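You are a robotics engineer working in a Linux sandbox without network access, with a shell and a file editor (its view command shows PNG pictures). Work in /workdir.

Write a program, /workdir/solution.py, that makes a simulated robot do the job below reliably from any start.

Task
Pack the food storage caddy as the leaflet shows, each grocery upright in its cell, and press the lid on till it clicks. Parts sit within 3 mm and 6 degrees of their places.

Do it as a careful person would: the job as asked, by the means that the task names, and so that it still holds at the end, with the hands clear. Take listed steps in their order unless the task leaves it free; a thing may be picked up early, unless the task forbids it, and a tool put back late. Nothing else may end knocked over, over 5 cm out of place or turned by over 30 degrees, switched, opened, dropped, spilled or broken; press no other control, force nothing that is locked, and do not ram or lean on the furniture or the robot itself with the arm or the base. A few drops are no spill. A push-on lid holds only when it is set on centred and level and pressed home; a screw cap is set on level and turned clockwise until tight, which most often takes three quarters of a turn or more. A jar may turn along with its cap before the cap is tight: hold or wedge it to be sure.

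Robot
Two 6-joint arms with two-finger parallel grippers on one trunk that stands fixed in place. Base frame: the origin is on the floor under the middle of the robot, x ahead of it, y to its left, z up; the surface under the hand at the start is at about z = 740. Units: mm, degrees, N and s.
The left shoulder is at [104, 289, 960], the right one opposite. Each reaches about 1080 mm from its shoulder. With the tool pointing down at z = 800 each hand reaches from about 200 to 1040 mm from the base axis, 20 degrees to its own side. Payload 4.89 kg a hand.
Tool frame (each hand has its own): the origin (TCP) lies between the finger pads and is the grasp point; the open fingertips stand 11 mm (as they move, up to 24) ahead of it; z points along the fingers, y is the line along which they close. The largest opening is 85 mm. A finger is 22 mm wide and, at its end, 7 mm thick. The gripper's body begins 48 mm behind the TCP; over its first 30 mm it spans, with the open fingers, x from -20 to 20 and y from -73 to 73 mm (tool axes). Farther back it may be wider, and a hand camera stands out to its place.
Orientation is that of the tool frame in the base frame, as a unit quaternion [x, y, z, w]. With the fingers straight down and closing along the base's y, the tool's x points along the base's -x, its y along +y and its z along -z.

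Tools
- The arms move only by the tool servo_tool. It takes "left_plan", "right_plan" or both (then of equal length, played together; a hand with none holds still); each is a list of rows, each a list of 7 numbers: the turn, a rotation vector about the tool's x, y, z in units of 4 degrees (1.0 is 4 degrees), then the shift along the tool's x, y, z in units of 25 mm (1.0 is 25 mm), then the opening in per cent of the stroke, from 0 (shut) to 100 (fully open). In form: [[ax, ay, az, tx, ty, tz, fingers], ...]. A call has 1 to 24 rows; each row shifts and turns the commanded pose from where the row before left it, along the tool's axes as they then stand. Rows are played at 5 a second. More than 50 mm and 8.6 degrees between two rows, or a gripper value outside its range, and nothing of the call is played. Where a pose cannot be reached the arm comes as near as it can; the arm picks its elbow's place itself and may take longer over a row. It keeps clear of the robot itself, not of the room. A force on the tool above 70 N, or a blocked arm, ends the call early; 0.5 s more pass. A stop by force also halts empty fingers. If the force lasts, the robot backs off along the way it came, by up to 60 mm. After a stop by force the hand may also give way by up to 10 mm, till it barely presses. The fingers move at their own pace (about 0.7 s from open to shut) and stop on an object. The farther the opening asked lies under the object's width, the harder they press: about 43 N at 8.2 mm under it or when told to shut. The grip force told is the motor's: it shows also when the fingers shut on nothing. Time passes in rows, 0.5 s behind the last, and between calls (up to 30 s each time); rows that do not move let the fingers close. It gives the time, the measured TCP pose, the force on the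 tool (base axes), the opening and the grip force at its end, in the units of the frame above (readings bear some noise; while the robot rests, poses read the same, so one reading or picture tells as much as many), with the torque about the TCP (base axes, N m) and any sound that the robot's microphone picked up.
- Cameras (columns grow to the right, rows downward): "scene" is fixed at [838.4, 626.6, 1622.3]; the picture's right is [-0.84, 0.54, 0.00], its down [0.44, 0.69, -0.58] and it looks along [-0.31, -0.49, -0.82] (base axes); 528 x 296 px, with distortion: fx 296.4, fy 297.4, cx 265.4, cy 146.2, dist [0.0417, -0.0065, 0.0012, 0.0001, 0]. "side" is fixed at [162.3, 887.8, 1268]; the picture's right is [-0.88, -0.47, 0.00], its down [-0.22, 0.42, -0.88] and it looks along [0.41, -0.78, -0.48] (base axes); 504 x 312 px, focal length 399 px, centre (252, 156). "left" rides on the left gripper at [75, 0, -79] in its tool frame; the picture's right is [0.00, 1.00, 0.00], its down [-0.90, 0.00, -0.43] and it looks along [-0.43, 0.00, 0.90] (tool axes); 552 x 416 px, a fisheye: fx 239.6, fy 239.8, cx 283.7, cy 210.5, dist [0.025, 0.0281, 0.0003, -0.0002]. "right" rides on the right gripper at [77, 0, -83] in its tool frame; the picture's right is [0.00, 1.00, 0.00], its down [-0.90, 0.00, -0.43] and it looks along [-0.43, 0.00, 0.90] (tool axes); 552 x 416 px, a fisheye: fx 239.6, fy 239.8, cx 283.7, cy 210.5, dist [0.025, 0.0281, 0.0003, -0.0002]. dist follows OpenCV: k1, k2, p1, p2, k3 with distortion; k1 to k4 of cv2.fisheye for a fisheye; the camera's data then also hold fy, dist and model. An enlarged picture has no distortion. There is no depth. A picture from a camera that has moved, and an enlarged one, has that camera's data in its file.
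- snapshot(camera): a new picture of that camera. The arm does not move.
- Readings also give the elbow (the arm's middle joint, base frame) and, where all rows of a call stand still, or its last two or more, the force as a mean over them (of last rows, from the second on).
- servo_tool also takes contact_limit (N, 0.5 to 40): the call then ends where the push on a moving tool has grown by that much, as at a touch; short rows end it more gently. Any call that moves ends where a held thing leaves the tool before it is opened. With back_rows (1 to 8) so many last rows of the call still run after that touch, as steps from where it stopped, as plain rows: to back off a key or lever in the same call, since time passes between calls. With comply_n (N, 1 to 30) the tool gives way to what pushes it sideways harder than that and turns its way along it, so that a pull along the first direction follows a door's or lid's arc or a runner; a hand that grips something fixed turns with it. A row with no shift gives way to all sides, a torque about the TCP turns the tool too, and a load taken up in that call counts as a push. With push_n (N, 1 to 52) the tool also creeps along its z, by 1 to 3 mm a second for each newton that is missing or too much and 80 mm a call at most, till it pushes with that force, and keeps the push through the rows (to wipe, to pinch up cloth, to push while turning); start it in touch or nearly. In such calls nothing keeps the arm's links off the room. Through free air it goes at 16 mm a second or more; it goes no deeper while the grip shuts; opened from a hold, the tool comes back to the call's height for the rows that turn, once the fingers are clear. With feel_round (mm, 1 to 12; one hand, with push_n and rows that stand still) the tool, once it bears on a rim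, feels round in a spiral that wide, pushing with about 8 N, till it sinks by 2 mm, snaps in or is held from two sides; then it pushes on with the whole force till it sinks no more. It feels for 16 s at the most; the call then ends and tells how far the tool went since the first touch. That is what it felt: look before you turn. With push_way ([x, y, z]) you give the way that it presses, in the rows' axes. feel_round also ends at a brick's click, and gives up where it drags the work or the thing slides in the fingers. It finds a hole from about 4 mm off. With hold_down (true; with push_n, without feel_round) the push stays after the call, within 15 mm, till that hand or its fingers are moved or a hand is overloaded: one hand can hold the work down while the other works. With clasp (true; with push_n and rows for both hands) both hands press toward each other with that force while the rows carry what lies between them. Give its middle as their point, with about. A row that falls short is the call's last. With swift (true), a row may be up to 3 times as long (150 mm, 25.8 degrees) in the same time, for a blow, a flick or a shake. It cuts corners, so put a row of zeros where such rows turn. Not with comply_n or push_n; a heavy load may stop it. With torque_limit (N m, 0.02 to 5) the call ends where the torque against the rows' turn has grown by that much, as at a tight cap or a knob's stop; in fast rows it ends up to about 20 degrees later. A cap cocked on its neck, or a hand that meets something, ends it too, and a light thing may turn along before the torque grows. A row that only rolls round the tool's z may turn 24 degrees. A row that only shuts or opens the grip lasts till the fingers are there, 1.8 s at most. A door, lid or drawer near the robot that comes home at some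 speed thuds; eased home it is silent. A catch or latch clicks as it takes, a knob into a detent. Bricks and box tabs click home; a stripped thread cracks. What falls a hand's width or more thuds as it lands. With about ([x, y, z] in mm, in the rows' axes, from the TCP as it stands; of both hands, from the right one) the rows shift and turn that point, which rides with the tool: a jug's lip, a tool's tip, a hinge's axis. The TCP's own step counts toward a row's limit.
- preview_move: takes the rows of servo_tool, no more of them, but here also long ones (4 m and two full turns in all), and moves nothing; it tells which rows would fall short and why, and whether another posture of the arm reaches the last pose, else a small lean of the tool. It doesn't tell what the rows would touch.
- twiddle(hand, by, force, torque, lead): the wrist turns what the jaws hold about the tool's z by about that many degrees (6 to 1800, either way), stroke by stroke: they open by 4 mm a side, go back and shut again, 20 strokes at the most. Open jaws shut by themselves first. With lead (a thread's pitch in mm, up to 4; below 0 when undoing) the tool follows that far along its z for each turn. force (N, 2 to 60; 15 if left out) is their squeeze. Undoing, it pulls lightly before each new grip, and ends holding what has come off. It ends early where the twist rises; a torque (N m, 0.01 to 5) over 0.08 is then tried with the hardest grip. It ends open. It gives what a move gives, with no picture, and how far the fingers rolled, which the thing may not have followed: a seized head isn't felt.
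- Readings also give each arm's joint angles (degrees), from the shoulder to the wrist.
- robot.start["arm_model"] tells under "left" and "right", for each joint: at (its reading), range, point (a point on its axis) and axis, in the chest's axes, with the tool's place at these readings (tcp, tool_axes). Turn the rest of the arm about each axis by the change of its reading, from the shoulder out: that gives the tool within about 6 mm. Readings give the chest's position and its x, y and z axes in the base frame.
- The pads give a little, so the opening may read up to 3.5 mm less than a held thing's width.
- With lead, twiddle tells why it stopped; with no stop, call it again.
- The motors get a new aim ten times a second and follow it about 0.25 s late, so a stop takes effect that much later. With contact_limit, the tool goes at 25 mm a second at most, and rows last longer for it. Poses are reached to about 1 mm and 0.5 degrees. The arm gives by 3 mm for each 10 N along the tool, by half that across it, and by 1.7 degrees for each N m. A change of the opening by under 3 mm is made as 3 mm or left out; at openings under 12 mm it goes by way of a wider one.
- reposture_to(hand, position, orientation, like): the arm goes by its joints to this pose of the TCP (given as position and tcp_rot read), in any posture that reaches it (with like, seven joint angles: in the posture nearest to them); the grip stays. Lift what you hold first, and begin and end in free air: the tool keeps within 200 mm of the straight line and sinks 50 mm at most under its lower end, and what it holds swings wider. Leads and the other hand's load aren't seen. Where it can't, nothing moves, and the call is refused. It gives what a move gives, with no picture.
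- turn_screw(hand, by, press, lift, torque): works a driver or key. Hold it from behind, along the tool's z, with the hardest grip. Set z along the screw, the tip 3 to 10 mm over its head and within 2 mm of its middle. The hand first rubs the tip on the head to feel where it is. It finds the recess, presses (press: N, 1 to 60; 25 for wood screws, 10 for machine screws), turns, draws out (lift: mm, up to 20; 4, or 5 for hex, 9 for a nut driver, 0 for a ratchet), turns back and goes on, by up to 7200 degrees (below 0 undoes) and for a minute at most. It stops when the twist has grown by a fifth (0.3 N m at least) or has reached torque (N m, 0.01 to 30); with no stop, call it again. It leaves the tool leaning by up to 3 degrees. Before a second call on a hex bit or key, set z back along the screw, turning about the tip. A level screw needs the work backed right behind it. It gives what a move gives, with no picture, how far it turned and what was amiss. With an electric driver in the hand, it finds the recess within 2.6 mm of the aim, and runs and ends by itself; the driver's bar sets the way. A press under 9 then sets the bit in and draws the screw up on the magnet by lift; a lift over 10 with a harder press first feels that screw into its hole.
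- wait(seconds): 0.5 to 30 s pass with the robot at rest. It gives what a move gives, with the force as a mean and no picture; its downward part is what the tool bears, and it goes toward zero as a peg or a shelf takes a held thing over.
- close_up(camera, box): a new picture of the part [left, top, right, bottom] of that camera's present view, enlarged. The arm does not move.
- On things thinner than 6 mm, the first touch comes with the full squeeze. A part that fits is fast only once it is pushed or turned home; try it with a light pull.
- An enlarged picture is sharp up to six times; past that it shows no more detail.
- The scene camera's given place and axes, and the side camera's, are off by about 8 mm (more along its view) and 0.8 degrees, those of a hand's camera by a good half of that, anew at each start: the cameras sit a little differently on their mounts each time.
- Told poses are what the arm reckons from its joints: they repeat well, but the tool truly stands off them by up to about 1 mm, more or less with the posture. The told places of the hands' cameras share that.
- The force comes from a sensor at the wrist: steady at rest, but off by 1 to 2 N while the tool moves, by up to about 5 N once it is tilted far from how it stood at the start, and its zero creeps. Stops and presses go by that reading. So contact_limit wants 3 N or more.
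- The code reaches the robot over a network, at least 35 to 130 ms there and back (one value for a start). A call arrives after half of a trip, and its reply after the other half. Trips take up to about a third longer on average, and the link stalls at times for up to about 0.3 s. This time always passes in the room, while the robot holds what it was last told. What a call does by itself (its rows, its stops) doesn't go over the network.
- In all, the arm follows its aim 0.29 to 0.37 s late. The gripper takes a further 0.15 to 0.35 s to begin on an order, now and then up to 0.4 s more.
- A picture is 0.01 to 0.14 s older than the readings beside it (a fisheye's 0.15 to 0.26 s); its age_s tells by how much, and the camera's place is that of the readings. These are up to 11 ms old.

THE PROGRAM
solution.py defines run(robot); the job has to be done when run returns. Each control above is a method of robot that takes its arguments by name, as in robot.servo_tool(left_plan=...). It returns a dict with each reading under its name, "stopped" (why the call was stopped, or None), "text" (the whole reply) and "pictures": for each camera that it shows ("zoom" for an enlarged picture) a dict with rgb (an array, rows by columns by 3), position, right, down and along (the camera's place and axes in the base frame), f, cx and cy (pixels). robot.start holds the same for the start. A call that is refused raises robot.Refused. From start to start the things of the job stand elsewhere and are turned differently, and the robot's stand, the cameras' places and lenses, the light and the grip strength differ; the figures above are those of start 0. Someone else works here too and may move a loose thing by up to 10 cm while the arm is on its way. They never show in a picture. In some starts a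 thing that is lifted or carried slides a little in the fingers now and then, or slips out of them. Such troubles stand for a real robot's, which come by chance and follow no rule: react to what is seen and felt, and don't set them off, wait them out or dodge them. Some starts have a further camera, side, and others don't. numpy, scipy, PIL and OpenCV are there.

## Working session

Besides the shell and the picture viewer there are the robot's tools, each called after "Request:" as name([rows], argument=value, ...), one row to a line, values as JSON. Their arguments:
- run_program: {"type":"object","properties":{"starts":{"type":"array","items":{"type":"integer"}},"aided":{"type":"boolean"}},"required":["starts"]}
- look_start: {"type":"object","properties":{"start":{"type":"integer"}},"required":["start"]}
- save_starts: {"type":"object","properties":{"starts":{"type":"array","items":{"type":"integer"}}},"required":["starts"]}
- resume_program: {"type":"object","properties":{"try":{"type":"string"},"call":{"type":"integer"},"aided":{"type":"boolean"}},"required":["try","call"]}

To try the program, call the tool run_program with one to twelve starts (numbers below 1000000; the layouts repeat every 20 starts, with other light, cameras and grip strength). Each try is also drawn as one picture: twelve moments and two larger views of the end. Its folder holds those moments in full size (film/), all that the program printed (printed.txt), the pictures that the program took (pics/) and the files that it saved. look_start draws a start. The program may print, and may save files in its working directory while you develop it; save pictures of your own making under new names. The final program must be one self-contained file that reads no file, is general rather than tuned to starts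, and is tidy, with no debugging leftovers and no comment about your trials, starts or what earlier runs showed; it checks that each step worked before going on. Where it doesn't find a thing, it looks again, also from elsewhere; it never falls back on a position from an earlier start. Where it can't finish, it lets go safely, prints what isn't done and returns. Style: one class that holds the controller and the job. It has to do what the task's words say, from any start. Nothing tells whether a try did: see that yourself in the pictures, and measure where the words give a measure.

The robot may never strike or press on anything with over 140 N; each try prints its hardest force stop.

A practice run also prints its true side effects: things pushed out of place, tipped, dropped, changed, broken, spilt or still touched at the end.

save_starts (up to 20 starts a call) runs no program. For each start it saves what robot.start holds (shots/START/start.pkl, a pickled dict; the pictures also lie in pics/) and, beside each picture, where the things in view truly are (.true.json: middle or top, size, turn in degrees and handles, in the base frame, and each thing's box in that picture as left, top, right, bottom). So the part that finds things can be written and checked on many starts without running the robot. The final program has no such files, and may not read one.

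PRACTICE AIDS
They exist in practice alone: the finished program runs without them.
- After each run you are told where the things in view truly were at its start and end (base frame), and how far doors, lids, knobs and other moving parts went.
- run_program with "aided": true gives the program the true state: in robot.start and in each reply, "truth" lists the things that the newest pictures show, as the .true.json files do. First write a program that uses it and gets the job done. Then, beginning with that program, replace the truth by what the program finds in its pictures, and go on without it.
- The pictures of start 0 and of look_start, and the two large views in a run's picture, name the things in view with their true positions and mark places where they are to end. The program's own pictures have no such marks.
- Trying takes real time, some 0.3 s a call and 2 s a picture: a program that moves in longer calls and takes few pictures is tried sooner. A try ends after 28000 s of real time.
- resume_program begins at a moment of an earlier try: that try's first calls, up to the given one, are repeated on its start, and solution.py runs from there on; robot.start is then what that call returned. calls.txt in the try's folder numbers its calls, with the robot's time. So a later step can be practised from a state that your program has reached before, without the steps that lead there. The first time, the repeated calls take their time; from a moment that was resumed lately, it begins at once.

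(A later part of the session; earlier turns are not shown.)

```bash
cd /workdir; sed -n 420,800p dev/main.py
```

```text
        wanted = np.r_[middle - half, middle + half]

        def miss(edges):
            corners = self.rays(lens, list(product(edges[::2], edges[1::2])))
            corners = corners[:, :2] / corners[:, 2:]
            return np.r_[corners.min(0), corners.max(0)] - wanted

        edges = least_squares(miss, self.pixels(lens, np.c_[wanted.reshape(2, 2), (1, 1)]).ravel()).x
        edges = np.clip(np.round(edges), 0, lens.rgb.shape[1::-1] * 2).astype(int).tolist()
        return self.view_of(self.robot.close_up(camera=hand, box=edges)["pictures"]["zoom"], hand)

    def unhidden(self, view, blocks=()):
        """The pixels that are not covered by the gripper or by these convex point sets."""
        mask = np.ones(view.rgb.shape[:2], np.uint8)
        if view.bend is not None:
            mask = cv2.circle(mask * 0, view.centre.astype(int).tolist(), 275, 1, -1)
        half = view.gap / 2
        finger = box((-12.5, 12.5), (half - 1, half + 13), (-22, fingertip(view.gap) + 1.5))
        links = np.r_[box((-18, 18), (half + 1, half + 22), [-15]), box((-20, 20), (12, half + 32), [-42])]
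        parts = [finger, links, finger * (1, -1, 1), links * (1, -1, 1), box((-300, 20), (-150, 150), [-42])]
        tool = view.told @ inv(self.bracket[view.hand])
        for points in [placed(tool, part) for part in parts] + list(blocks):
            hull = cv2.convexHull(np.clip(self.project(view, points), -2e4, 2e4).astype(np.int32))
            cv2.fillConvexPoly(mask, hull, 0)
        if view.bend is not None:
            mask[int(self.project(view, placed(tool, (20, 0, -42)))[1]):] = 0
        return mask.astype(np.float32)

    def aim_camera(self, target, distance, yaw, lean):
        """The tool pose at which the camera has a point in the clear part of its picture."""
        eye = downward((0, 0, 0), yaw, lean) @ self.bracket[self.hand] @ self.mount[self.hand]
        return downward(target - placed(eye, np.multiply((0, -0.17, 0.98), distance)), yaw, lean)

    def stand_at(self, tool):
        """Rests at this pose or the nearest one that the arm reaches, clear of the leaflet's stand."""
        if tool[0, 3] > 740:
            tool = raised(tool, max(0, self.level() + 110 - tool[2, 3]))
        inward = np.array([60, 420 * SIDE[self.hand], 0]) - tool[:3, 3] * (1, 1, 0)
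        while self.wrist(self.hand, tool).spare < 15:
            tool = pose(10 * inward / norm(inward)) @ tool
        self.rise()
        self.travel(tool, roughly=True, opening=None if self.held else STROKE, rest=2)

    def pictures_from(self, tools):
        views = []
        for tool in tools:
            self.stand_at(tool)
            views.append(self.snapshot())
        return views

    def look_round(self, spot, views):
        """Pictures of a spot on the table from many sides."""
        return self.pictures_from([self.aim_camera((*spot, TABLE), distance + 70 * bool(self.held), yaw, lean)
                                   for distance, yaw, lean in views])

    def survey(self, hand):
        """Pictures of this hand's half of the table."""
        self.use(hand)
        side = SIDE[hand]
        corners = [(470, 0, 0), (760, 40, 60), (810, 200, 0), (790, 340, -70), (480, 350, -30)]
        return (self.look_round((645, 190 * side), STEEP)
                + self.pictures_from([downward((x, y * side, 1060), yaw * side, -5) for x, y, yaw in corners]))

    def calibrate(self, views):
        """Finds how a hand's camera truly sits: rays to the same speck have to meet."""
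        hand = views[0].hand
        sift = cv2.SIFT_create(2000, contrastThreshold=0.015, enable_precise_upscale=True)
        specks = []
        for view in views:
            points, codes = sift.detectAndCompute(cv2.cvtColor(view.rgb, cv2.COLOR_RGB2GRAY), None)
            small = np.array([point.size < 12 for point in points])
            specks.append((self.rays(view, [point.pt for point in points])[small],
                           np.sqrt(codes / codes.sum(1, keepdims=True))[small]))
        pairs = [((specks[i][0][best.queryIdx], specks[j][0][best.trainIdx]), (i, j))
                 for i, j in combinations(range(len(views)), 2)
                 for best, second in cv2.BFMatcher().knnMatch(specks[i][1], specks[j][1], k=2)
                 if best.distance < 0.75 * second.distance]
        rays, which = map(np.array, zip(*pairs))
        told = np.array([view.told for view in views])

        def meeting(change):
            eyes = (told @ self.mount[hand] @ pose(change[:3], change[3:]))[which]
            first, second = np.einsum("nkij,nkj->kni", eyes[..., :3, :3], rays)
            base = eyes[:, 1, :3, 3] - eyes[:, 0, :3, 3]
            normal, across = np.cross(first, second), np.cross(base, second)
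            miss = 400 * (base * normal).sum(1) / np.hypot(norm(np.cross(base, first), axis=1), norm(across, axis=1))
            distance = (across * normal).sum(1) / ((normal ** 2).sum(1) + 1e-12)
            return miss, distance, eyes[:, 0, 2, 3] + first[:, 2] * distance

        change = np.zeros(6)
        miss, distance, height = meeting(change)
        sound = (abs(miss) < 20) & (abs(distance - 425) < 275) & (abs(height - TABLE - 110) < 150)
        rays, which = rays[sound], which[sound]
        for scale in (4, 1, 0.4):
            change = least_squares(lambda trial: meeting(trial)[0], change, loss="cauchy", f_scale=scale).x
        if (abs(meeting(change)[0]) < 1.5).sum() < 100:
            raise RuntimeError(f"the {hand} camera could not be calibrated")
        self.mount[hand] = self.mount[hand] @ pose(change[:3], change[3:])

    # ---------------------------------------------------------------- finding things from afar

    def colours(self, view):
        """Sorts the pixels of a whole picture by their colour against the table's."""
        if not hasattr(view, "colours"):
            tool = view.told @ inv(self.bracket[view.hand])
            load = [placed(tool @ inv(view.held.grip), view.held.kind.body)] if view.held else []
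            view.clear = self.unhidden(view, load)
            logs = np.log(cv2.GaussianBlur(view.rgb.astype(np.float32), (0, 0), 0.6) + 6)
            spots = self.project(view, box(range(300, 900, 10), range(-450, 400, 10), [TABLE]))
            table = self.sample(logs, spots)[0][self.sample(view.clear, spots)[0] > 0.99]
            split = np.array([[1, 0, 0], [-1, -1, 1], [0, 1, 0]])
            usual = np.median(table, 0)
            for _ in range(4):
                off = norm((table - usual) @ split * (1, 1, 0.3), axis=1)
                usual = np.median(table[off <= np.percentile(off, 45)], 0)
            view.table = np.exp(usual) - 6
            red, blue, light = np.moveaxis((logs - usual) @ split, -1, 0)
            green = (red < 0) & (red + blue < -0.2)
            view.colours = {
                "green": green,
                "blue": (blue > 0.35) & (red < 0.3),
                "red": (red > 0.75) & (blue > -0.6),
                "red or green": (red > 0.45) | green,
                "yellow": (red > 0.15) & (red < 0.7) & (blue < 0),
                "wood": (red > 0.22) & (red < 0.7) & (blue < -0.03) & (blue > -0.5),
                "grey": (red > 0.05) & (red < 0.3) & (blue > 0.06) & (blue < 0.3) & (light > -0.6),
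                "cream": ((red > 0.11) & (red < 0.32) & (blue > -0.14) & (blue < 0.2) & (light > -0.4)
                          & ((red - blue > 0.09) | (light > 0.2))),
                "other": np.hypot(red, blue) > 0.085}
        return view.colours

    def share(self, views, colour, points):
        """For each point, the share of the pictures in which it has this colour."""
        found = seen = 0
        for view in views:
            mask = self.colours(view)[colour].astype(np.float32)
            pixels = self.project(view, points)
            weight = self.sample(view.clear, pixels) * 400 ** 2 / ((points - self.eye(view)[:3, 3]) ** 2).sum(-1)
            found, seen = found + weight * self.sample(mask, pixels), seen + weight
        return (found / np.maximum(seen, 0.5)).astype(np.float32)

    def candidates(self, name, views, middle=(630, -20), half=(370, 520)):
        """Poses in an area at which the pictures seem to show such a thing, best first."""
        kind, cell = KINDS[name], 3.0
        xs, ys = np.meshgrid(*[np.arange(m - h, m + h, cell) for m, h in zip(middle, half)], indexing="ij")
        layers = [self.share(views, colour, np.dstack([xs, ys, np.full(xs.shape, TABLE + height)])) ** 2
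                  for colour, height, *_ in kind.marks]

        best, best_yaw = np.full(xs.shape, -1.0), np.zeros(xs.shape)
        for yaw in range(0, max(kind.period, 1), 3):
            score = 0
            for layer, (_, _, half_x, half_y, weight, against) in zip(layers, kind.marks):
                size = int((np.hypot(half_x, half_y or 0) + 24) / cell)
                gap = outside(*np.mgrid[-size:size + 1, -size:size + 1] * cell, yaw, half_x, half_y)
                patch, border = np.clip(0.5 - gap / cell, 0, 1), (gap > 6) & (gap < 16)
                score = score + cv2.filter2D(layer, -1, weight * patch / patch.sum() - against * border / border.sum())
            best_yaw[score > best] = yaw
            best = np.maximum(best, score)
        found = []
        while best.max() > 0.2 and len(found) < 6:
            at = np.unravel_index(best.argmax(), best.shape)
            found.append(pose((xs[at], ys[at], TABLE + kind.base), (0, 0, best_yaw[at])))
            best[outside(xs - xs[at], ys - ys[at], best_yaw[at], *kind.footprint) < 22] = -1
        return found

    def contrast(self, view, mask, weight, corners, reach):
        """For convex point sets: how much a mask falls across their outlines, and how long these are."""
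        flat = np.clip(self.project(view, corners), -20, np.add(mask.shape[::-1], 20)).astype(np.float32)
        angles = np.radians(np.arange(0, 360, 18))
        rim = np.take_along_axis(flat, (flat @ np.array([np.cos(angles), np.sin(angles)])).argmax(1)[..., None], 1)
        sides = np.roll(rim, -1, 1) - rim
        lengths = norm(sides, axis=-1)
        spots = rim[:, :, None] + sides[:, :, None] * np.linspace(0.08, 0.92, 6)[:, None]
        outward = (sides[..., ::-1] * (reach, -reach) / (lengths[..., None] + 1e-6))[:, :, None]
        mask = cv2.GaussianBlur(mask, (0, 0), 0.6 * reach)
        inner, outer, trust = [self.sample(image, (spots + way * outward).reshape(len(rim), -1, 2))
                               for image, way in ((mask, -1), (mask, 1), (weight, 0))]
        fall = ((inner - outer) * trust).reshape(spots.shape[:3]).mean(-1)
        return np.array([(fall * lengths).sum(1), lengths.sum(1)])

    def locate(self, thing, views, middle, half):
        """The pose in an area, upright or not, at which the pictures best show a thing, and its score."""
        kind, chance, count = thing.kind, self.chance, 8000
        pivot, layers = kind.parts[0][1].mean(0), []
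        core = box((-14, 0, 14), (-14, 0, 14), range(15, 75, 8))
        cores = [placed(other.pose, (0, 0, 25) if other.thin else core) for other in self.others(thing)
                 if other.name not in ("caddy", "lid")]
        taken = KDTree(np.vstack([self.foreign.data, *cores]))
        for view, (colour, corners) in product(views, kind.parts):
            alike = [placed(other.pose, points) for other in self.others(thing)
                     for tone, points in other.kind.parts if tone == colour]
            mask = self.colours(view)[colour].astype(np.float32)
            weight = cv2.erode(view.clear * (0.25 + 0.75 * self.unhidden(view, alike)), np.ones((7, 7)))
            layers.append((view, mask, weight, corners - pivot))

        def rated(turns, centres, reach):
            axes = turns.inv().as_matrix()
            foot = centres[:, 2] + ((kind.body - pivot) @ axes)[..., 2].min(1) - TABLE
            centres = centres + np.outer(np.maximum(0, -foot), (0, 0, 1))
            fall, length = sum(self.contrast(*layer, corners @ axes + centres[:, None], reach)
                               for *layer, corners in layers)
            overlap = np.maximum(0, 1 - taken.query(centres)[0] / (8 if thing.thin else 30))
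            return centres, fall / (length + 50) - np.maximum(0, foot) / 1000 - 0.2 * overlap

        grid = box(*[np.linspace(m - h, m + h, 70) for m, h in zip(middle, half)], TABLE + np.arange(2, 175, 9))
        odds = self.share(views, kind.parts[0][0], grid.reshape(-1, 70, 3)).ravel().astype(float) ** 6 + 1e-9
        tilts = chance.choice((0, 90, 90, 180), count) + chance.normal(size=count) * chance.choice((0, 30), count)
        rolls = chance.choice([0] if thing.thin else [0, 90, 180, 270], count)
        turns = Rotation.from_euler("ZXZ", np.c_[chance.uniform(0, 360, count), tilts, rolls], degrees=True)
        seats = np.array([self.caddy.pose @ step.seat @ pose(pivot) for step in self.steps])
        turns = Rotation.concatenate([turns, Rotation.from_matrix(seats[:, :3, :3])])
        centres, scores = rated(turns, np.r_[chance.choice(grid, count, p=odds / odds.sum()), seats[:, :3, 3]], 7)
        for keep, size, reach in np.geomspace((200, 12, 7), (4, 0.7, 1.5), 30):
            keep, tries = int(keep), int(max(8, 200 / keep))
            parents = np.repeat(np.argsort(-scores)[:keep], tries)
            nudges = chance.normal(0, size, (len(parents), 2, 3)) * chance.integers(2, size=(len(parents), 2, 3))
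            nudges[::tries] = nudges[1::tries] = 0
            nudges[1::tries, 1] = 120 * np.eye(3)[chance.integers(3, size=keep)]
            turns = turns[parents] * Rotation.from_rotvec(1.5 * nudges[:, 1], degrees=True)
            centres, scores = rated(turns, centres[parents] + 0.6 * nudges[:, 0], reach)
            best = scores.reshape(keep, tries).argmax(1) + np.arange(keep) * tries
            turns, centres, scores = turns[best], centres[best], scores[best]
        best = scores.argmax()
        return pose(centres[best], turns[best].as_rotvec(degrees=True)) @ pose(-pivot), scores[best]

    def redness_of_band(self, can, views):
        """How red a can is just under the end taken for its top, where its label has a cream band."""
        band = placed(can.pose, circles(26, 73, 77))
        outward = circles(26, 0, 0) @ can.pose[:3, :3].T / 26
        reds, weights = [], []
        for view in views:
            sight = self.eye(view)[:3, 3] - band
            reds.append(self.share([view], "red", band)[0])
            weights.append(np.maximum(1e-6, (outward * sight).sum(1) / norm(sight, axis=1) - 0.3))
        return np.average(reds, weights=weights)

    def right_way_up(self, thing):
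        """The pose of a saltine stack, turned on its head if the name on its faces reads that way."""
        word = lettering("SALTINE", 37, 6)
        ways = sorted((thing.pose, upended(thing)), key=lambda at: -at[2, 2])
        middle = ways[0] @ pose((0, 0, thing.kind.height / 2))
        across, up = np.meshgrid(np.arange(-26, 26, 0.25), np.arange(18, -18, -0.25))
        votes = np.array([0.02, 0])
        for yaw, lean in ((70, 20), (0, 20), (0, -25), (-70, 20)):
            self.stand_at(self.aim_camera(middle[:3, 3], 280, yaw, lean))
            view = self.close_up(placed(thing.pose, thing.kind.body))
            for turn in range(0, 360, 90):
                face = middle @ pose(turn=(0, 0, turn)) @ pose((thing.kind.width / 2, 0, 0))
                sight = placed(inv(face), self.eye(view)[:3, 3])
                if sight[0] > 0.3 * norm(sight):
                    matches = []
                    for slant in np.linspace(-0.2, 0.2, 5):
                        pixels = self.project(view, placed(face, np.dstack([0 * up, across, up + slant * across])))
                        seen = self.sample(view.rgb[..., 1].astype(np.float32), pixels)
                        ink = cv2.GaussianBlur(seen, (0, 0), 10) - seen
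                        matches.append([cv2.matchTemplate(ink, way, cv2.TM_CCOEFF_NORMED).max()
                                        for way in (word, cv2.flip(word, -1))])
                    votes += np.max(matches, 0) ** 3
        return ways[votes.argmax()]

    # ---------------------------------------------------------------- measuring things from near

    def edge_points(self, view, outlines, at, solids):
        """Visible points along outlines: pixel, outward normal, and how each moves with the pose."""
        nudges = [at @ pose(*np.split(nudge, 2)) for nudge in np.eye(6) * 0.1]
        for corners, tint in outlines:
            flat = self.project(view, placed(at, corners))
            order = cv2.convexHull(flat.astype(np.float32), returnPoints=False)[:, 0]
            ring = np.r_[order, order[0]]
            along = np.r_[0, np.cumsum(norm(np.diff(corners[ring], axis=0), axis=1))]
            marks = np.arange(0.5, along[-1], 1.0)
            points = np.transpose([np.interp(marks, along, axis) for axis in corners[ring].T])
            normals = np.diff(flat[ring], axis=0)[np.searchsorted(along, marks) - 1, ::-1] * (1, -1)
            normals /= norm(normals, axis=1, keepdims=True) + 1e-9
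            spots = placed(at, points)
            pixels = self.project(view, spots)
            slopes = np.stack([self.project(view, placed(nudged, points)) - pixels for nudged in nudges], -1) * 10
            keep = self.sample(view.clear, pixels)[0] > 0.99
            sight = spots[:, None] + (self.eye(view)[:3, 3] - spots[:, None]) * np.arange(0.02, 0.7, 0.02)[:, None]
            for where, kind, margin in solids:
                x, y, z = np.moveaxis(placed(inv(where), sight), -1, 0)
                depth = np.maximum(outside(x, y, 0, *kind.footprint), np.maximum(-z, z - kind.body[:, 2].max()))
                keep &= depth.min(1) > margin
            if keep.any():
                yield tint, pixels[keep], normals[keep], slopes[keep]

    def fit(self, view, kind, guess, spread, outlines, solids=()):
        """Lays a thing's outlines on the edges in a picture: its pose, and how much of them is there."""
        view.clear = self.unhidden(view)
        scale = view.focal[0] / placed(inv(self.eye(view)) @ guess, (0, 0, kind.height))[2]
        relative = (view.rgb / self.table_colour[view.hand]).astype(np.float32)
        relative = np.dstack([relative, np.log((relative[..., 0] + 0.1) / (relative[..., 1] + 0.1))])

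        def edge_strength(blur):
            down, right = np.gradient(cv2.GaussianBlur(relative, (0, 0), blur) * (-2.5 * blur), axis=(0, 1))

            def strength(tint, pixels, normals):
                fall = self.sample(right, pixels) * normals[..., :1] + self.sample(down, pixels) * normals[..., 1:]
                return (fall @ tint[0] if tint[0] else norm(fall[..., :3], axis=-1)) / tint[1]
            return strength

        def edges(at):
            return self.edge_points(view, outlines, at, [(at, kind, -1.2), *solids])

        trials = np.random.default_rng(0).uniform(-1, 1, (5000, 6)) * spread
        trials[:2000] *= np.linspace(0, 1, 2000)[:, None]
        scores, strength = np.zeros(len(trials)), edge_strength(0.9 * scale)
        for tint, pixels, normals, slopes in edges(guess):
            moved = pixels[::2] + np.einsum("nij,tj->tni", slopes[::2], trials, optimize=True)
            scores += np.clip(strength(tint, moved, normals[::2]), 0, 1).sum(1)
        change = trials[scores.argmax()]

        support, strength = 0.0, edge_strength(max(1.2, 0.25 * scale))
        for window in (2.0, 1.4, 1.0, 0.7, 0.5, 0.5):
            offsets = np.linspace(-2.5, 2.5, 51) * window
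            rows, misses, strengths = [], [], []
            for tint, pixels, normals, slopes in edges(guess @ pose(change[:3], change[3:])):
                fall = strength(tint, pixels[:, None] + normals[:, None] * offsets[:, None] * scale, normals[:, None])
                peaks = np.zeros_like(fall)
                peaks[:, 1:-1] = fall[:, 1:-1] * (fall[:, 1:-1] >= np.maximum(fall[:, :-2], fall[:, 2:]))
                best = (np.clip(peaks, 0, 1.5) * np.exp(-0.5 * (offsets / window) ** 2)).argmax(1)
                rows.append(np.einsum("ni,nij->nj", normals, slopes) / scale)
                misses.append(offsets[best])
                strengths.append(np.clip(peaks[np.arange(len(best)), best], 0, 1))
            if sum(map(len, rows)) < 30:
                return guess, 0.0
            rows, misses, strengths = map(np.concatenate, (rows, misses, strengths))
            weights = strengths ** 2 / (1 + (misses / window) ** 2) ** 2
            prior = (1.5 / spread) ** 2
            change = change + np.linalg.solve(rows.T * weights @ rows + np.diag(prior),
                                              rows.T @ (weights * misses) - prior * change)
            support = np.mean((strengths > 0.4) & (abs(misses) < 0.7))
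        return guess @ pose(change[:3], change[3:]), support

    def best_fit(self, view, kind, guess, spreads, outlines, needed, solids=()):
        """The pose that fits well enough, if any; a later, wider spread is believed only if it fits better."""
        best = None
        for spread in spreads:
            found, support = self.fit(view, kind, guess, spread, outlines, solids)
            if support > needed:
                best, needed = found, support + 0.04
            if needed > 1:
                break
        return best

    def measure(self, thing, *spreads):
        """Takes a thing's pose from a close picture; tells whether it is there."""
        view = self.close_up(placed(thing.pose, self.surroundings(thing.kind)))
        solids = [(self.pose_in_hand(view) if other is self.held else other.pose, other.kind,
                   -1.2 if other.state == "packed" else 2)
                  for other in self.others(thing) if other.name not in ("caddy", "lid")
                  and not (thing is self.caddy and other.thin and other is not self.held)]
        outlines = thing.kind.outlines
        if thing is self.caddy and self.held and self.held.name == "lid":
            outlines = outlines + [(placed(inv(thing.pose) @ other.pose, corners), tint) for other in self.things
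                                   if other.name in ("jar", "saltine stack") for corners, tint in other.kind.outlines]
        guess = thing.pose if spreads[0] is OFFERED else levelled(thing.pose)
        found = self.best_fit(view, thing.kind, guess, spreads, outlines, 0.55, solids)
        if found is not None:
            self.update(thing, found)
        return found is not None

    def update(self, thing, at):
        if thing is self.caddy:
            for other in self.things[1:]:
                if other is not self.held and self.in_caddy(other.pose[:3, 3]):
                    other.pose = at @ inv(thing.pose) @ other.pose
        thing.pose = at

    def in_caddy(self, points):
        x, y, _ = placed(inv(self.caddy.pose), points).T
        return outside(x, y, 0, *self.caddy.kind.footprint) < -1.5

    @staticmethod
    def surroundings(kind):
        points = np.vstack([corners for corners, _ in kind.outlines + (kind.carried or [])])
        return points + np.sign(points) * (6, 6, 0)

    def pose_in_hand(self, view):
        return view.told @ inv(self.bracket[view.hand]) @ inv(self.held.grip)
```

```bash
cd /workdir; sed -n 800,1130p dev/main.py
```

```text
    def measure_held(self):
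        """Sees how the carried thing now sits in the fingers; tells whether it could."""
        thing = self.held
        if thing.thin and thing.grip[0, 3] < -20:  # behind the fingers, where only the other hand sees it
            return True
        view = self.close_up(placed(self.tool(self.hand) @ inv(thing.grip), self.surroundings(thing.kind)))
        guess = self.pose_in_hand(view)
        spreads = {"short partition": [EDGE_ON], "long partition": [HELD]}.get(thing.name, [HELD, ASKEW])
        found = self.best_fit(view, thing.kind, guess, spreads, thing.kind.carried or thing.kind.outlines, 0.65)
        if found is not None:
            thing.grip = inv(found) @ guess @ thing.grip
        return found is not None

    def show_held(self):
        """Has the other hand see how a partition sits in the fingers: its own hand sees only its edge."""
        holder, thing = self.hand, self.held
        self.travel(self.handier(holder, pose(MEETING), thing.grip) @ thing.grip, rest=2)
        found = guess = self.tool(holder) @ inv(thing.grip)
        self.hand, self.held = OTHER[holder], None
        try:
            self.stand_at(self.aim_camera(placed(guess, (0, 0, 25)), 300, 90 * SIDE[holder], 45))
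            view = self.close_up(placed(guess, thing.kind.body * (1.2, 1, 1.4)))
        finally:
            self.use(holder)
            self.held = thing
        faces = [(corners, thing.kind.outlines[0][1]) for _, corners in thing.kind.parts]
        for _ in range(3):
            found, support = self.fit(view, thing.kind, found, ASKEW, faces)
        if support < 0.55:
            self.set_down()
            raise self.mislaid(thing, "did not sit well in the fingers")
        slide = inv(found) @ guess
        thing.grip = pose(slide[:3, 3] * (1, 0, 1), turn_of(slide) * (0, 1, 0)) @ thing.grip

    # ---------------------------------------------------------------- keeping track

    def others(self, thing):
        return [other for other in self.things if other is not thing and other.state != "lost"]

    def packed(self):
        return [thing for thing in self.things if thing.state == "packed"]

    def steps_left(self):
        return [step for step in self.steps if all(thing.step is not step for thing in self.packed())]

    @staticmethod
    def mislaid(thing, why):
        """Marks a thing as one to be looked for, and gives the setback to raise."""
        thing.state = "lost"
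        return RuntimeError(f"the {thing.name} {why}")

    def with_label_in_front(self, at, views):
        """The caddy's pose, turned about if its label is on the other wall."""
        label = box(range(-30, 31, 5), [-68], (26, 30, 34))
        return max((at, at @ pose(turn=(0, 0, 180))),
                   key=lambda way: self.share(views, "yellow", placed(way, label)).mean())

    def take_stock(self):
        """Calibrates both cameras and finds the caddy and all that goes into it."""
        self.use("right")
        self.views = []
        for hand in SIDE:
            views = self.survey(hand)
            self.calibrate(views)
            for view in views:
                self.colours(view)
            self.table_colour[hand] = np.median([view.table for view in views], 0)
            self.views += views
        names = ["caddy"] + [name for name, _, _ in LEAFLET]
        for name in dict.fromkeys(names):
            found = self.candidates(name, self.views)[:names.count(name)]
            found += [pose((630, 0, TABLE))] * (names.count(name) - len(found))
            self.things += [SimpleNamespace(name=name, kind=KINDS[name], pose=at, thin="partition" in name,
                                            state="standing", step=None, origin=None, tried=[]) for at in found]
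        self.caddy, partitions = self.things[0], [thing.pose for thing in self.things if thing.thin]
        middle = np.mean(partitions, 0)[:2, 3]
        self.rack = SimpleNamespace(kind=RACK, pose=pose((*middle, TABLE), (0, 0, yaw_of(partitions[0]))))
        self.map_foreign_things()
        if not self.recognise_caddy(self.views):
            self.search_caddy()

    def map_foreign_things(self):
        """Notes all else that stands on the table: the columns through which no picture shows the table."""
        grid = box(range(300, 1000, 10), range(-660, 660, 10), TABLE + np.arange(10, 250, 10)).reshape(-1, 24, 3)
        grid = grid[np.all([outside(*placed(inv(known.pose), grid[:, 0]).T[:2], 0, *known.kind.footprint) > 20
                            for known in self.things + [self.rack]], 0)]
        self.foreign = KDTree(grid[np.minimum.accumulate(self.share(self.views, "other", grid), 1) > 0.85])

    def recognise_caddy(self, views, *area):
        """Takes a close look at each place where the pictures seem to show the caddy."""
        last = self.caddy.pose
        for guess in self.candidates("caddy", views, *area)[:3]:
            self.update(self.caddy, self.with_label_in_front(guess, views))
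            self.use_for(guess[:2, 3])
            self.stand_at(downward((*guess[:2, 3], self.level() + 20)))
            if self.measure(self.caddy, STANDING):
                return True
        self.update(self.caddy, last)
        return False

    def search_caddy(self):
        """Looks for the caddy round the place where it was, then farther off; gives the setback to raise."""
        print("Looking for the caddy.")
        spot = self.caddy.pose[:2, 3]
        for shift in ((0, 0), (0, 200), (0, -200)):
            if self.recognise_caddy(self.look_round(spot + shift, STEEP), spot + shift, (260, 260)):
                return RuntimeError("the caddy was not where it had been")
        raise LookupError("the caddy cannot be found")

    def search(self, thing):
        """Looks for a thing round its last place and, failing that, all over the table, till two looks agree."""
        print(f"Looking for the {thing.name}.")
        origin, thing.origin, middle = thing.origin, None, (0, 0, thing.kind.height / 2)
        if thing.thin and origin is not None and tilt_of(origin) < 1 and apart(thing.pose, origin) < 20:
            thing.pose, thing.state = origin, "standing"
            return
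        spot = placed(thing.pose, middle) + (0, 0, 1000)
        for _ in range(7):
            self.use_for(spot[:2])
            views = self.look_round(spot[:2], ASLANT)
            at, score = self.locate(thing, views, spot[:2], (220, 220))
            if score < 0.11:
                at, _ = self.locate(thing, self.survey("left") + self.survey("right"), (600, 0), (400, 560))
            elif norm(placed(at, middle) - spot) < 10:
                break
            spot = placed(at, middle)
        else:
            raise LookupError(f"the {thing.name} cannot be found")
        thing.pose = at
        if thing.name == "saltine stack":
            thing.pose = self.right_way_up(thing)
        elif thing.name == "can" and self.redness_of_band(thing, views) > 0.3:
            thing.pose = upended(thing)
        stands = thing.pose[2, 2] > 0.995 and thing.pose[2, 3] < TABLE + 5 and not self.in_caddy(thing.pose[:3, 3])
        thing.state = "standing" if stands and not thing.thin else "fallen"

    # ---------------------------------------------------------------- planning

    @staticmethod
    def grip_of(kind, lean):
        """The tool's pose in the frame of a thing that it holds."""
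        return downward((0, 0, kind.height - kind.depth), 0, lean) @ pose((0, 0, -fingertip(kind.width)))

    def effort(self, hand, tool):
        """How near a tool pose is to the arm's limits."""
        wrist = self.wrist(hand, tool)
        if wrist.spare < 8 or abs(wrist.roll) > 163:
            return np.inf
        from_other_arm = norm(placed(tool, (0, 0, -242))[:2] - (100, -350 * SIDE[hand]))
        return max(0, 40 - wrist.spare) / 16 + max(0, abs(wrist.roll) - 130) / 30 + max(0, 350 - from_other_arm) / 25

    def strain(self, hand, at, grip):
        """How awkward it is for a hand to hold a thing upright at this pose and to lift it there."""
        tool = raised(at, TABLE + CARRY - at[2, 3]) @ grip
        return self.effort(hand, tool) + (yaw_of(tool) / 100) ** 2 if abs(yaw_of(tool)) <= 110 else np.inf

    def crowding(self, thing, at):
        """How near the open fingers would come to the things round this one."""
        reach = thing.kind.gape / 2 + 12
        x, y, _ = placed(at, box((-11, 0, 11), (-reach, reach), [0])).T
        room = min(outside(x - other.pose[0, 3], y - other.pose[1, 3], yaw_of(other.pose), *other.kind.footprint).min()
                   for other in self.others(thing))
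        return max(0, 20 - room) / 5

    def tightness(self, things, points):
        """How near points come to these things."""
        gaps = []
        for thing in things:
            x, y, z = placed(inv(thing.pose), points).T
            aside = outside(x, y, 0, *thing.kind.footprint)
            gap = np.max([aside, z - thing.kind.body[:, 2].max(), -z], 0)
            gaps.append(np.maximum(gap, np.minimum(-3 - aside, z - FLOOR)) if thing is self.caddy else gap)
            if thing.kind.crest:
                gaps.append(np.max([outside(x, y, 0, *thing.kind.crest), z - thing.kind.height, -z], 0))
        return max(0, 10 - np.min(gaps)) ** 2 / 12

    def hindrance(self, things, points):
        """How near points come to these things, to the partitions' rack or to anything foreign."""
        gap = self.foreign.query(points, distance_upper_bound=20)[0].min()
        return self.tightness(things + [self.rack], points) + max(0, 20 - gap) / 3

    @staticmethod
    def movable(thing):
        return thing.name in GROCERIES and thing.state == "standing"

    def plan(self, thing, target):
        """The easiest way for one hand to take a thing to a pose, or to that pose turned about."""
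        takes = [upright(thing.pose, yaw_of(thing.pose) + turn) for turn in range(0, 360, thing.kind.period or 15)]
        room = [self.crowding(thing, at) for at in takes]
        best = SimpleNamespace(cost=np.inf)
        for hand, lean in product(SIDE, (0, 8, 15, -8, -15)):
            grip = self.grip_of(thing.kind, lean)
            costs = np.add([self.strain(hand, at, grip) for at in takes], room)
            cost = costs.min() + self.strain(hand, self.handier(hand, target, grip), grip)
            cost += abs(lean) / 5 + 0.3 * (hand != self.hand)
            if cost < best.cost:
                best = SimpleNamespace(cost=cost, hand=hand, grip=grip, take=takes[costs.argmin()])
        return best

    def handier(self, hand, at, grip):
        """This pose or the same turned about, whichever is easier on the arm."""
        return min((at, at @ pose(turn=(0, 0, 180))), key=lambda way: self.strain(hand, way, grip))

    def holds(self, thing):
        """All ways to close the fingers on a thing as it lies.

        Each is the thing's pose once it is gripped, the tool's pose, the width between the fingers and a cost.
        """
        kind = thing.kind
        for turn in range(0, 360, kind.period or 15):
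            at = thing.pose @ pose(turn=(0, 0, turn))
            if thing.thin:
                yield from self.pinches(kind, at)
                continue
            for lean, shallow in product((0, 15, -15), (0, 1)):
                yield at, at @ raised(self.grip_of(kind, lean), (kind.depth - 12) * shallow), kind.width, 3 * shallow
            for lean, roll in product((75, 90, 105, 135) if thing.name != "lid" else (), (0, 180)):
                tips = at @ downward((0, 0, 20), 0, -lean) @ pose((0, 0, 12), (0, 0, roll))
                yield at, tips @ pose((0, 0, -fingertip(kind.width))), kind.width, 0

    def pinches(self, kind, at):
        """The holds on a partition: on its faces along its top, which may right it a little, or across its tab."""
        beside = np.arange(kind.footprint[0] - 20, 30, -12)
        for along, lean, skew in product([0, *beside, *-beside], (0, 15, -15), (0, 10, -10, 20, -20, 33, -33)):
            spot, pivot = pose((along, 0, -20 * bool(along))), pose((0, 0, kind.height - kind.depth / 2))
            righted = at @ spot @ pivot @ pose(turn=(skew, 0, 0)) @ inv(spot @ pivot)
            cost = abs(along) / 50 + (along < 0) + abs(skew) / 8
            yield righted, righted @ spot @ self.grip_of(kind, lean), kind.width, cost
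        for lean, roll in product((60, 75, 90, 105), (0, 180)):
            tips = at @ pose((0, 0, 54), (lean, 0, 0)) @ downward((0, 11, 0), 90 + roll)
            tips = downward(tips[:3, 3], yaw_of(tips)) if tips[2, 2] < -0.985 else tips
            yield at, tips @ pose((0, 0, -fingertip(TAB))), TAB, 0

    def plan_retrieval(self, thing, target):
        """The safest way to take a thing that does not stand as it should; loose groceries may have to yield."""
        best = SimpleNamespace(cost=np.inf, squeeze=np.inf)
        fixed = [other for other in self.others(thing) if not self.movable(other)]
        for (at, tool, width, cost), hand, margin in product(self.holds(thing), SIDE, (20, 10)):
            if tool[2, 2] > -0.6 or (width != thing.kind.width and margin > 10):
                continue
            grip, bearer = inv(at) @ tool, hand
            cost += self.effort(hand, tool) + self.effort(hand, raised(tool, CARRY)) + tilt_of(tool) / 12 - margin / 20
            cost += 6 * sum(norm(earlier[:3, 3] - tool[:3, 3]) < 14 and abs(earlier[:3, 1] @ tool[:3, 1]) > 0.97
                            for earlier in thing.tried)
            if cost >= best.cost:
                continue
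            coming = [gripper(width + margin) - (0, 0, back) for back in (0, 12, 25, 45, 70)]
            swept = placed(tool, np.vstack([*coming, gripper(width + margin / 2), gripper(width + 2)]))
            squeeze = self.hindrance(fixed, swept)
            cost += squeeze + 1.5 * max(0, TABLE + 4 - swept[:, 2].min())
            cost += sum(min(6, self.tightness([other], swept)) for other in filter(self.movable, self.others(thing)))
            if not self.from_above(grip):
                cost, bearer = cost + 2 + self.plan_meeting(hand, thing, grip).cost, OTHER[hand]
            top_grip = self.grip_of(thing.kind, 0)
            cost += min(4, self.strain(bearer, self.handier(bearer, target, top_grip), top_grip))
            if cost < best.cost:
                best = SimpleNamespace(cost=cost, hand=hand, at=at, tool=tool, swept=swept, squeeze=squeeze,
                                       width=width, gape=width + margin)
        return best

    @staticmethod
    def from_above(grip):
        return grip[2, 2] < -0.8

    def plan_meeting(self, giver, thing, grip):
        """How to hold a thing out so that the other hand can take it by its top; both hands slant inward."""
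        sum_way, cross_way = grip[:3, 2] + (0, 0, -1), grip[:3, 2] - (0, 0, -1)
        axes, _ = Rotation.align_vectors([(0, 0, -1), (0, -SIDE[giver], 0)], [sum_way, cross_way])
        offered = pose(turn=axes.as_rotvec(degrees=True)) @ pose((0, 0, -thing.kind.height / 2))
        best = SimpleNamespace(cost=np.inf)
        for turn in (0, 180):
            taking = pose(turn=(0, 0, turn)) @ self.receiving_grip(thing)
            gap = KDTree(placed(grip, gripper(50))).query(placed(taking, gripper(thing.kind.gape)))[0].min()
            for yaw in (0, 25, -25):
                at = pose(MEETING, (0, 0, yaw)) @ offered
                cost = (self.effort(giver, at @ grip) + self.effort(OTHER[giver], at @ taking)
                        + abs(yaw) / 50 + turn / 360 + max(0, 30 - gap) / 4)
                if cost < best.cost:
                    best = SimpleNamespace(cost=cost, giving=at @ grip, turn=turn)
        return best

    def receiving_grip(self, thing):
        """The grip with which a hand takes a thing from the other one: a partition is taken beside its tab."""
        return pose(np.multiply((48, 0, -22), thing.thin)) @ self.grip_of(thing.kind, 0)

    def halfway_place(self, thing):
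        """A free spot on the table, away from what has fallen, where either hand can take a thing up again."""
        spots = box(range(380, 760, 20), range(-200, 201, 20), [TABLE])
        around = circles(thing.kind.footprint[0] + 35, 20)[::4]
        clutter = self.share(self.views, "other", spots[:, None] + np.r_[around, around * (0.4, 0.4, 1)]).max(1)
        beneath = box(range(-120, 121, 15), range(-90, 91, 15), [2])
        beneath = beneath[outside(*beneath.T[:2], 0, *thing.kind.footprint) < 15]
        others = self.others(thing)

        def cost(spot, mess):
            at = pose(spot)
            return (20 * mess + 10 * self.hindrance(others, spot + beneath)
                    + sum(max(0, 170 - apart(at, other.pose)) / 2 for other in others if other.state == "fallen")
                    + 10 * max(self.crowding(thing, upright(at, yaw)) for yaw in (0, 45, 90, 135))
                    + sum(self.strain(hand, at, self.grip_of(thing.kind, 0)) for hand in SIDE)
                    + apart(at, self.caddy.pose) / 200)

        return pose(spots[np.argmin(list(map(cost, spots, clutter)))])

    # ---------------------------------------------------------------- handling

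    def pick(self, thing, plan):
        """Picks up a standing thing after two close looks; one that proves to lean is left for retrieving."""
        kind = thing.kind
        self.use(plan.hand)
        floor = TABLE + kind.base
        thing.pose = raised(plan.take, floor - plan.take[2, 3])

        def grasp(height=0):
            yaw = yaw_of(thing.pose if kind.period else plan.take)
            x, y, _ = placed(thing.pose, (0, 0, kind.height - kind.depth))
            return pose((x, y, floor + height), (0, 0, yaw)) @ plan.grip

        for height in (CARRY - 30, kind.depth + 12):
            self.travel(grasp(height) @ pose((-40 * thing.thin, 0, 0)), opening=STROKE, rest=2)
            if not self.measure(thing, LEANING if thing.thin else STANDING):
                raise self.mislaid(thing, "is not where it was")
        if tilt_of(thing.pose) > 5:
            thing.state = "fallen"
            raise RuntimeError(f"the {thing.name} leans")
        self.go(grasp(kind.depth + 12), opening=kind.gape, rest=4)
        if self.move(grasp(), step=5, contact_limit=6, rest=1):
            raise self.mislaid(thing, "was in the fingers' way")
        self.clasp(thing, kind.width, kind.gape)
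        thing.grip, thing.origin, self.held = plan.grip, grasp() @ inv(plan.grip), thing
```

```bash
cd /workdir; sed -n 1130,1460p dev/main.py
```

```text
        thing.grip, thing.origin, self.held = plan.grip, grasp() @ inv(plan.grip), thing
        self.go(grasp(20), step=10)
        self.go(grasp(CARRY), step=30)

    def clasp(self, thing, width, gape, slack=4):
        """Shuts the fingers on a thing where the hand stands."""
        self.move(self.aim[self.hand], opening=max(0, width - 9), rest=3)
        span = self.reading[self.hand + "_gripper_width"]
        if not -min(4, width / 2) < span - width < slack:
            self.move(self.aim[self.hand], opening=gape, rest=3)
            self.move(self.aim[self.hand] @ pose((0, 0, -40)), step=15)
            raise self.mislaid(thing, "was not caught by the fingers")
        thing.free, self.heard = max(width + 10, thing.kind.free), ""

    def make_room(self, thing, plan):
        """Sets a grocery aside that is in the way of this hold on a thing; tells whether it did."""
        for other in self.others(thing):
            if other.name not in GROCERIES or other.state == "fallen" or self.tightness([other], plan.swept) < 5:
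                continue
            if self.movable(other):
                removal = self.plan(other, self.halfway_place(other))
                if removal.cost == np.inf:
                    continue
                self.pick(other, removal)
            else:
                removal = self.plan_retrieval(other, other.pose)
                if removal.cost > min(plan.cost - 3, HOPELESS):
                    continue
                if self.make_room(other, removal):
                    return True
                self.retrieve(other, removal)
            other.origin = None
            self.set_down()
            return True
        return False

    def drag(self, thing, tips, shift):
        """Sets the closed fingertips on a fallen thing, at the best of these tool poses, and draws them along."""
        hand, tool = min(product(SIDE, tips), key=lambda pair: sum(
            self.effort(pair[0], at) + self.hindrance(self.others(thing), placed(at, gripper(0)) + (0, 0, 10))
            for at in (pair[1], pose(shift / 2) @ pair[1], pose(shift) @ pair[1])))
        self.use(hand)
        thing.state, thing.tried = "lost", []
        self.travel(raised(tool, 70), opening=0, rest=2)
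        if not self.move(raised(tool, 12), step=4, contact_limit=5):
            self.move(raised(tool, -6), step=1.2, contact_limit=4)
        self.move(pose(shift) @ self.aim[hand], step=4, push_n=6, contact_limit=15)
        self.move(raised(self.tool(hand), 70), step=15)
        raise RuntimeError(f"the {thing.name} had to be drawn clear")

    def draw_clear(self, thing):
        """Draws a fallen partition into the open, if it has room to move."""
        face = placed(thing.pose, box(np.linspace(-1, 1, 21) * thing.kind.footprint[0], [0], (0, 50))) + (0, 0, 10)
        heading = np.degrees(np.arctan2(thing.pose[1, 0], thing.pose[0, 0]))
        hold = downward((*placed(thing.pose, (0, 0, 65))[:2], TABLE + 40), heading + 90)
        room = placed(hold, np.r_[gripper(TAB + 30), box((-30, 30), (-30, 0, 30), [20])])
        leeway, others = np.minimum(self.foreign.query(face)[0], 25), self.others(thing)
        ways = [way for way in np.vstack([circles(length, 0)[::2] for length in (15, 30, 55, 80)])
                if (self.in_caddy(face + way) == self.in_caddy(face.mean(0))).all()
                and (self.foreign.query(face + way)[0] > leeway - 5).all()]
        if ways:
            shift = min(ways, key=lambda way: self.hindrance(others, room + way) + abs(norm(way) - 55) / 40
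                        + self.hindrance(others, np.r_[face + way, face + way / 2]))
            self.drag(thing, [downward(placed(thing.pose, (along, 0, 44)) + (0, 0, fingertip(0)), yaw)
                              for along, yaw in product((-40, 40), range(-90, 91, 15))], shift)

    def roll_clear(self, thing):
        """Rolls or slides a grocery that lies on the table away from what leaves the fingers no room, if it can."""
        kind, others = thing.kind, self.others(thing)
        heading = np.degrees(np.arctan2(thing.pose[1, 2], thing.pose[0, 2]))
        middle = placed(thing.pose, (0, 0, kind.height / 2))
        lane = box(range(26, 57, 3), range(-40, 41, 10), [-16])
        room = placed(downward((26, 0, 0), 90), gripper(kind.width + 20))
        ways = [way for way in (pose(middle, (0, 0, heading + turn)) for turn in (90, -90))
                if self.hindrance(others, placed(way, lane)) < 5]
        if ways and middle[2] < TABLE + 32:
            way = min(ways, key=lambda way: self.hindrance(others, placed(way, room)))
            tips = [way @ downward((-9, 0, kind.width / 2 + fingertip(0)), yaw) for yaw in (0, 180)]
            self.drag(thing, tips, way[:3, 0] * (32 if kind.period else 52))  # a round one rolls half as far

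    def retrieve(self, thing, plan):
        """Picks up a thing that has fallen, leans, lies on something or stands in the caddy."""
        self.use(plan.hand)
        thing.state = "lost"
        thing.tried.append(plan.tool)
        self.opening[self.hand] = plan.gape
        self.travel(plan.tool @ pose((0, 0, -70)), contact_limit=8, rest=2)
        beyond = 5 * (plan.width != thing.kind.width)
        if not self.move(plan.tool @ pose((0, 0, -6)), step=4, contact_limit=5):
            self.move(plan.tool @ pose((0, 0, beyond)), step=1.2, contact_limit=4)
        if (inv(self.tool(self.hand)) @ plan.tool)[2, 3] > 7:
            self.move(plan.tool @ pose((0, 0, -60)), step=15)
            raise self.mislaid(thing, "could not be got at")
        tool = self.aim[self.hand]
        self.clasp(thing, plan.width, plan.gape, 11 if thing.thin else 4)  # a wedged one lies across the fingers
        thing.grip, thing.state, self.held = inv(plan.at) @ tool, "standing", thing
        thing.origin = None if self.from_above(thing.grip) else plan.at
        stuck = self.move(tool @ pose((0, 0, -25)), step=5, contact_limit=25, rest=2)
        if stuck or self.reading[self.hand + "_gripper_width"] > plan.width + 4:
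            self.move(tool, step=5, contact_limit=8)
            self.release()
            raise self.mislaid(thing, "did not come free")
        self.go(raised(self.aim[self.hand], CARRY), step=20)

    def hand_over(self, thing):
        """Passes a thing that is held by its side to the other hand, which takes it by its top."""
        giver, kind = self.hand, thing.kind
        plan, top_grip = self.plan_meeting(giver, thing, thing.grip), self.receiving_grip(thing)
        self.travel(plan.giving, rest=2)
        thing.pose = self.let_go().pose @ pose(turn=(0, 0, plan.turn))
        self.hand = OTHER[giver]
        try:
            for back in (100, 45):
                self.travel(thing.pose @ top_grip @ pose((0, 0, -back)), opening=70, rest=2)
            self.measure(thing, OFFERED)
            tool = thing.pose @ top_grip
            self.go(tool @ pose((0, 0, -35)), opening=kind.gape + 4, rest=3)
            self.go(tool, step=5, contact_limit=6, rest=1)
            self.clasp(thing, kind.width, kind.gape)
        except RuntimeError:
            self.move(self.aim[self.hand] @ pose((0, 0, -60)))
            self.use(giver)
            self.held = thing
            self.set_down()
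            raise self.mislaid(thing, "could not be passed to the other hand")
        self.hand = giver
        self.go(self.aim[giver], opening=self.reading[giver + "_gripper_width"] + 14, rest=3)
        self.go(self.aim[giver] @ pose((0, 0, -70)), step=15)
        self.use(OTHER[giver])
        thing.grip, thing.origin, self.held = top_grip, None, thing

    def salvage(self, thing, target):
        """Picks up a thing that does not stand as it should, making room for the fingers first."""
        plan = self.plan_retrieval(thing, target)
        for _ in range(6):
            if plan.cost == np.inf or not self.make_room(thing, plan):
                break
            if 10 < tilt_of(thing.pose) < 85:  # it may have rested on what was taken away
                self.search(thing)
            plan = self.plan_retrieval(thing, target)
        doubt = 3 * len(thing.tried)
        if thing.thin and tilt_of(thing.pose) > 25 and plan.cost + doubt > (21 if doubt else HOPELESS):
            self.draw_clear(thing)
        if thing.name in GROCERIES and plan.squeeze + doubt > 7:
            self.roll_clear(thing)
        if plan.cost > HOPELESS:
            raise self.mislaid(thing, "cannot be taken safely as it seems to lie")
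        self.retrieve(thing, plan)

    def fetch(self, name, target):
        """Picks up the handiest thing of this name that is not yet packed; one that has fallen comes first.

        The lid is only taken up for good once all that it will cover has been looked at again.
        """
        for thing in self.things:
            if thing.state == "lost":
                self.search(thing)
        loose = [thing for thing in self.things if thing.name == name and thing.state != "packed"]
        fallen = [thing for thing in loose if thing.state == "fallen"]
        if fallen:
            self.salvage(min(fallen, key=lambda thing: apart(thing.pose, target)), target)
            if name != "lid":
                return
            self.set_down()
        if name == "lid":
            self.review()
        plan, thing = min(((self.plan(thing, target), thing) for thing in loose), key=lambda pair: pair[0].cost)
        if plan.cost == np.inf:
            plan = self.plan(thing, self.halfway_place(thing))
        if plan.cost == np.inf:
            raise self.mislaid(thing, "stands out of reach")
        self.pick(thing, plan)

    def lower(self, at):
        """Lets the held thing straight down till it touches; tells how far above this pose that is."""
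        tool = raised(self.aim[self.hand], (at @ self.held.grip - self.aim[self.hand])[2, 3])
        if not self.move(raised(tool, 3), step=4, contact_limit=5):
            self.move(raised(tool, -6), step=1.2, contact_limit=4)
        return self.tool(self.hand)[2, 3] - tool[2, 3]

    def let_go(self):
        thing, self.held = self.held, None
        thing.pose = self.tool(self.hand) @ inv(thing.grip)
        return thing

    def release(self):
        thing = self.let_go()
        self.go(self.aim[self.hand], opening=thing.free, rest=3)
        self.go(raised(self.aim[self.hand], thing.kind.depth + 25), step=15)

    def set_down(self):
        """Puts the held thing back where it came from or, if there is no such place for it, on a free spot."""
        thing, at = self.held, self.held.origin
        for _ in range(3):
            if at is None:
                at = self.handier(self.hand, self.halfway_place(thing), thing.grip)
            self.travel(raised(at, CARRY) @ thing.grip)
            if self.lower(at) < 25:
                break
            at, self.foreign = None, KDTree(np.r_[self.foreign.data, placed(at, thing.kind.body)])
        self.release()
        if thing.thin:
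            thing.state = "lost"

    def put(self, seat):
        """Brings the held thing down on a pose given in the caddy's frame."""
        thing = self.held
        target = self.handier(self.hand, self.caddy.pose @ seat, thing.grip)
        if self.strain(self.hand, target, thing.grip) > 100:
            thing.origin = None
            self.set_down()
            raise RuntimeError(f"the {thing.name} is left for the other hand")
        seat = inv(self.caddy.pose) @ target

        def place(height):
            at = levelled(self.caddy.pose) @ seat
            return raised(at, TABLE + height - at[2, 3])

        for height in (CARRY, 82 if thing.thin else 100):
            self.travel(place(height) @ thing.grip, rest=2)
            if not self.measure_held():
                if not thing.thin:
                    self.set_down()
                    thing.state = "lost"
                raise RuntimeError(f"the {thing.name} does not sit well in the fingers")
            if not self.measure(self.caddy, STEADY, STANDING):
                raise self.search_caddy()
        self.go(place(height) @ thing.grip)
        near = 66 if thing.thin or thing.name == "lid" else 24
        self.go(place(near) @ thing.grip, step=4.5, contact_limit=5)
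        self.settle(place(near) @ thing.grip)
        if self.lower(place(seat[2, 3])) > 18:
            raise RuntimeError(f"the {thing.name} does not go down")

    def press_lid(self):
        """Presses the lid straight down till it clicks."""
        for force in (40, 52):
            way = (-self.tool(self.hand)[2, :3]).tolist()
            self.move(self.aim[self.hand], rest=20, push_n=force, push_way=way)
            self.aim[self.hand] = self.tool(self.hand)
            if "snap" in self.heard or "click" in self.heard:
                return
        raise RuntimeError("the lid did not click")

    def inspect(self, thing):
        """Looks whether a packed thing sits in its place; if it does not, its step is to be done again."""
        step = thing.step
        for shift in ((-30, 0, -45), (-50, 0, -95)) if thing.thin else ((0, 0, 0), (-20, 0, -50)):
            tool = self.handier(self.hand, self.caddy.pose @ step.seat, thing.grip) @ thing.grip
            self.travel(raised(tool, thing.kind.depth + 25) @ pose(shift), roughly=True, opening=STROKE, rest=4)
            steady = self.measure(self.caddy, STEADY, STANDING)
            thing.pose = self.caddy.pose @ step.seat
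            if self.measure(thing, STEADY, SEATED):
                break
        else:
            raise self.mislaid(thing, "is not seen in its place") if steady else self.search_caddy()
        error = inv(self.caddy.pose @ step.seat) @ thing.pose
        askew = abs(wrapped(yaw_of(error), thing.kind.period)) if thing.kind.period else 0
        if norm(error[:2, 3]) > step.tolerance or abs(error[2, 3]) > 4 or askew > 4:
            thing.state = "fallen"
            step.tolerance += 0.2
            raise RuntimeError(f"the {thing.name} does not sit in its place")
        step.tolerance = max(step.tolerance, 2.4)

    def review(self):
        """Looks again at all that is packed and could still be set right."""
        packed = self.packed()
        for thing in reversed(packed):
            if not thing.thin or thing.name == packed[-1].name:
                at = self.handier(self.hand, self.caddy.pose @ thing.step.seat, thing.grip)
                if self.strain(self.hand, at, thing.grip) == np.inf:
                    self.use(OTHER[self.hand])
                self.inspect(thing)

    def attempt(self, step):
        """Makes one attempt at a step of the leaflet, going on from where the last one ended."""
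        self.rise()
        step.stuck = step.stuck + 1 if self.held else 0
        if self.held and (step.stuck >= 3 or self.held.name != step.name):
            self.set_down()
            self.review()
        if not self.held:
            self.fetch(step.name, self.caddy.pose @ step.seat)
        thing = self.held
        if not self.from_above(thing.grip):
            self.hand_over(thing)
        elif thing.thin and step.attempts > 1:
            self.show_held()
        self.put(step.seat)
        if step.name == "lid":
            self.press_lid()
        self.release()
        thing.state, thing.step = "packed", step
        if step.name != "lid":
            self.inspect(thing)

    def pack(self, step):
        if step.attempts == ATTEMPTS:
            raise RuntimeError(f"the {step.name} could not be put in its place")
        step.attempts += 1
        try:
            self.attempt(step)
        except self.setbacks as setback:
            print(f"Setback: {setback}.")

    def withdraw(self):
        """Sets down what is still held and takes the hand clear."""
        for _ in range(3):
            with suppress(*self.setbacks):
                if self.held:
                    self.set_down()
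                return self.park()
        print(f"The {self.hand} hand could not be taken clear.")

    def do_job(self):
        try:
            self.take_stock()
            while self.steps_left():
                self.pack(self.steps_left()[0])
            print("The caddy is packed and its lid has clicked.")
        except (LookupError, *self.setbacks) as trouble:
            print(f"Stopped: {trouble}. Not done: {', '.join(step.name for step in self.steps_left())}.")
        self.withdraw()


def run(robot):
    CaddyPacker(robot).do_job()
```

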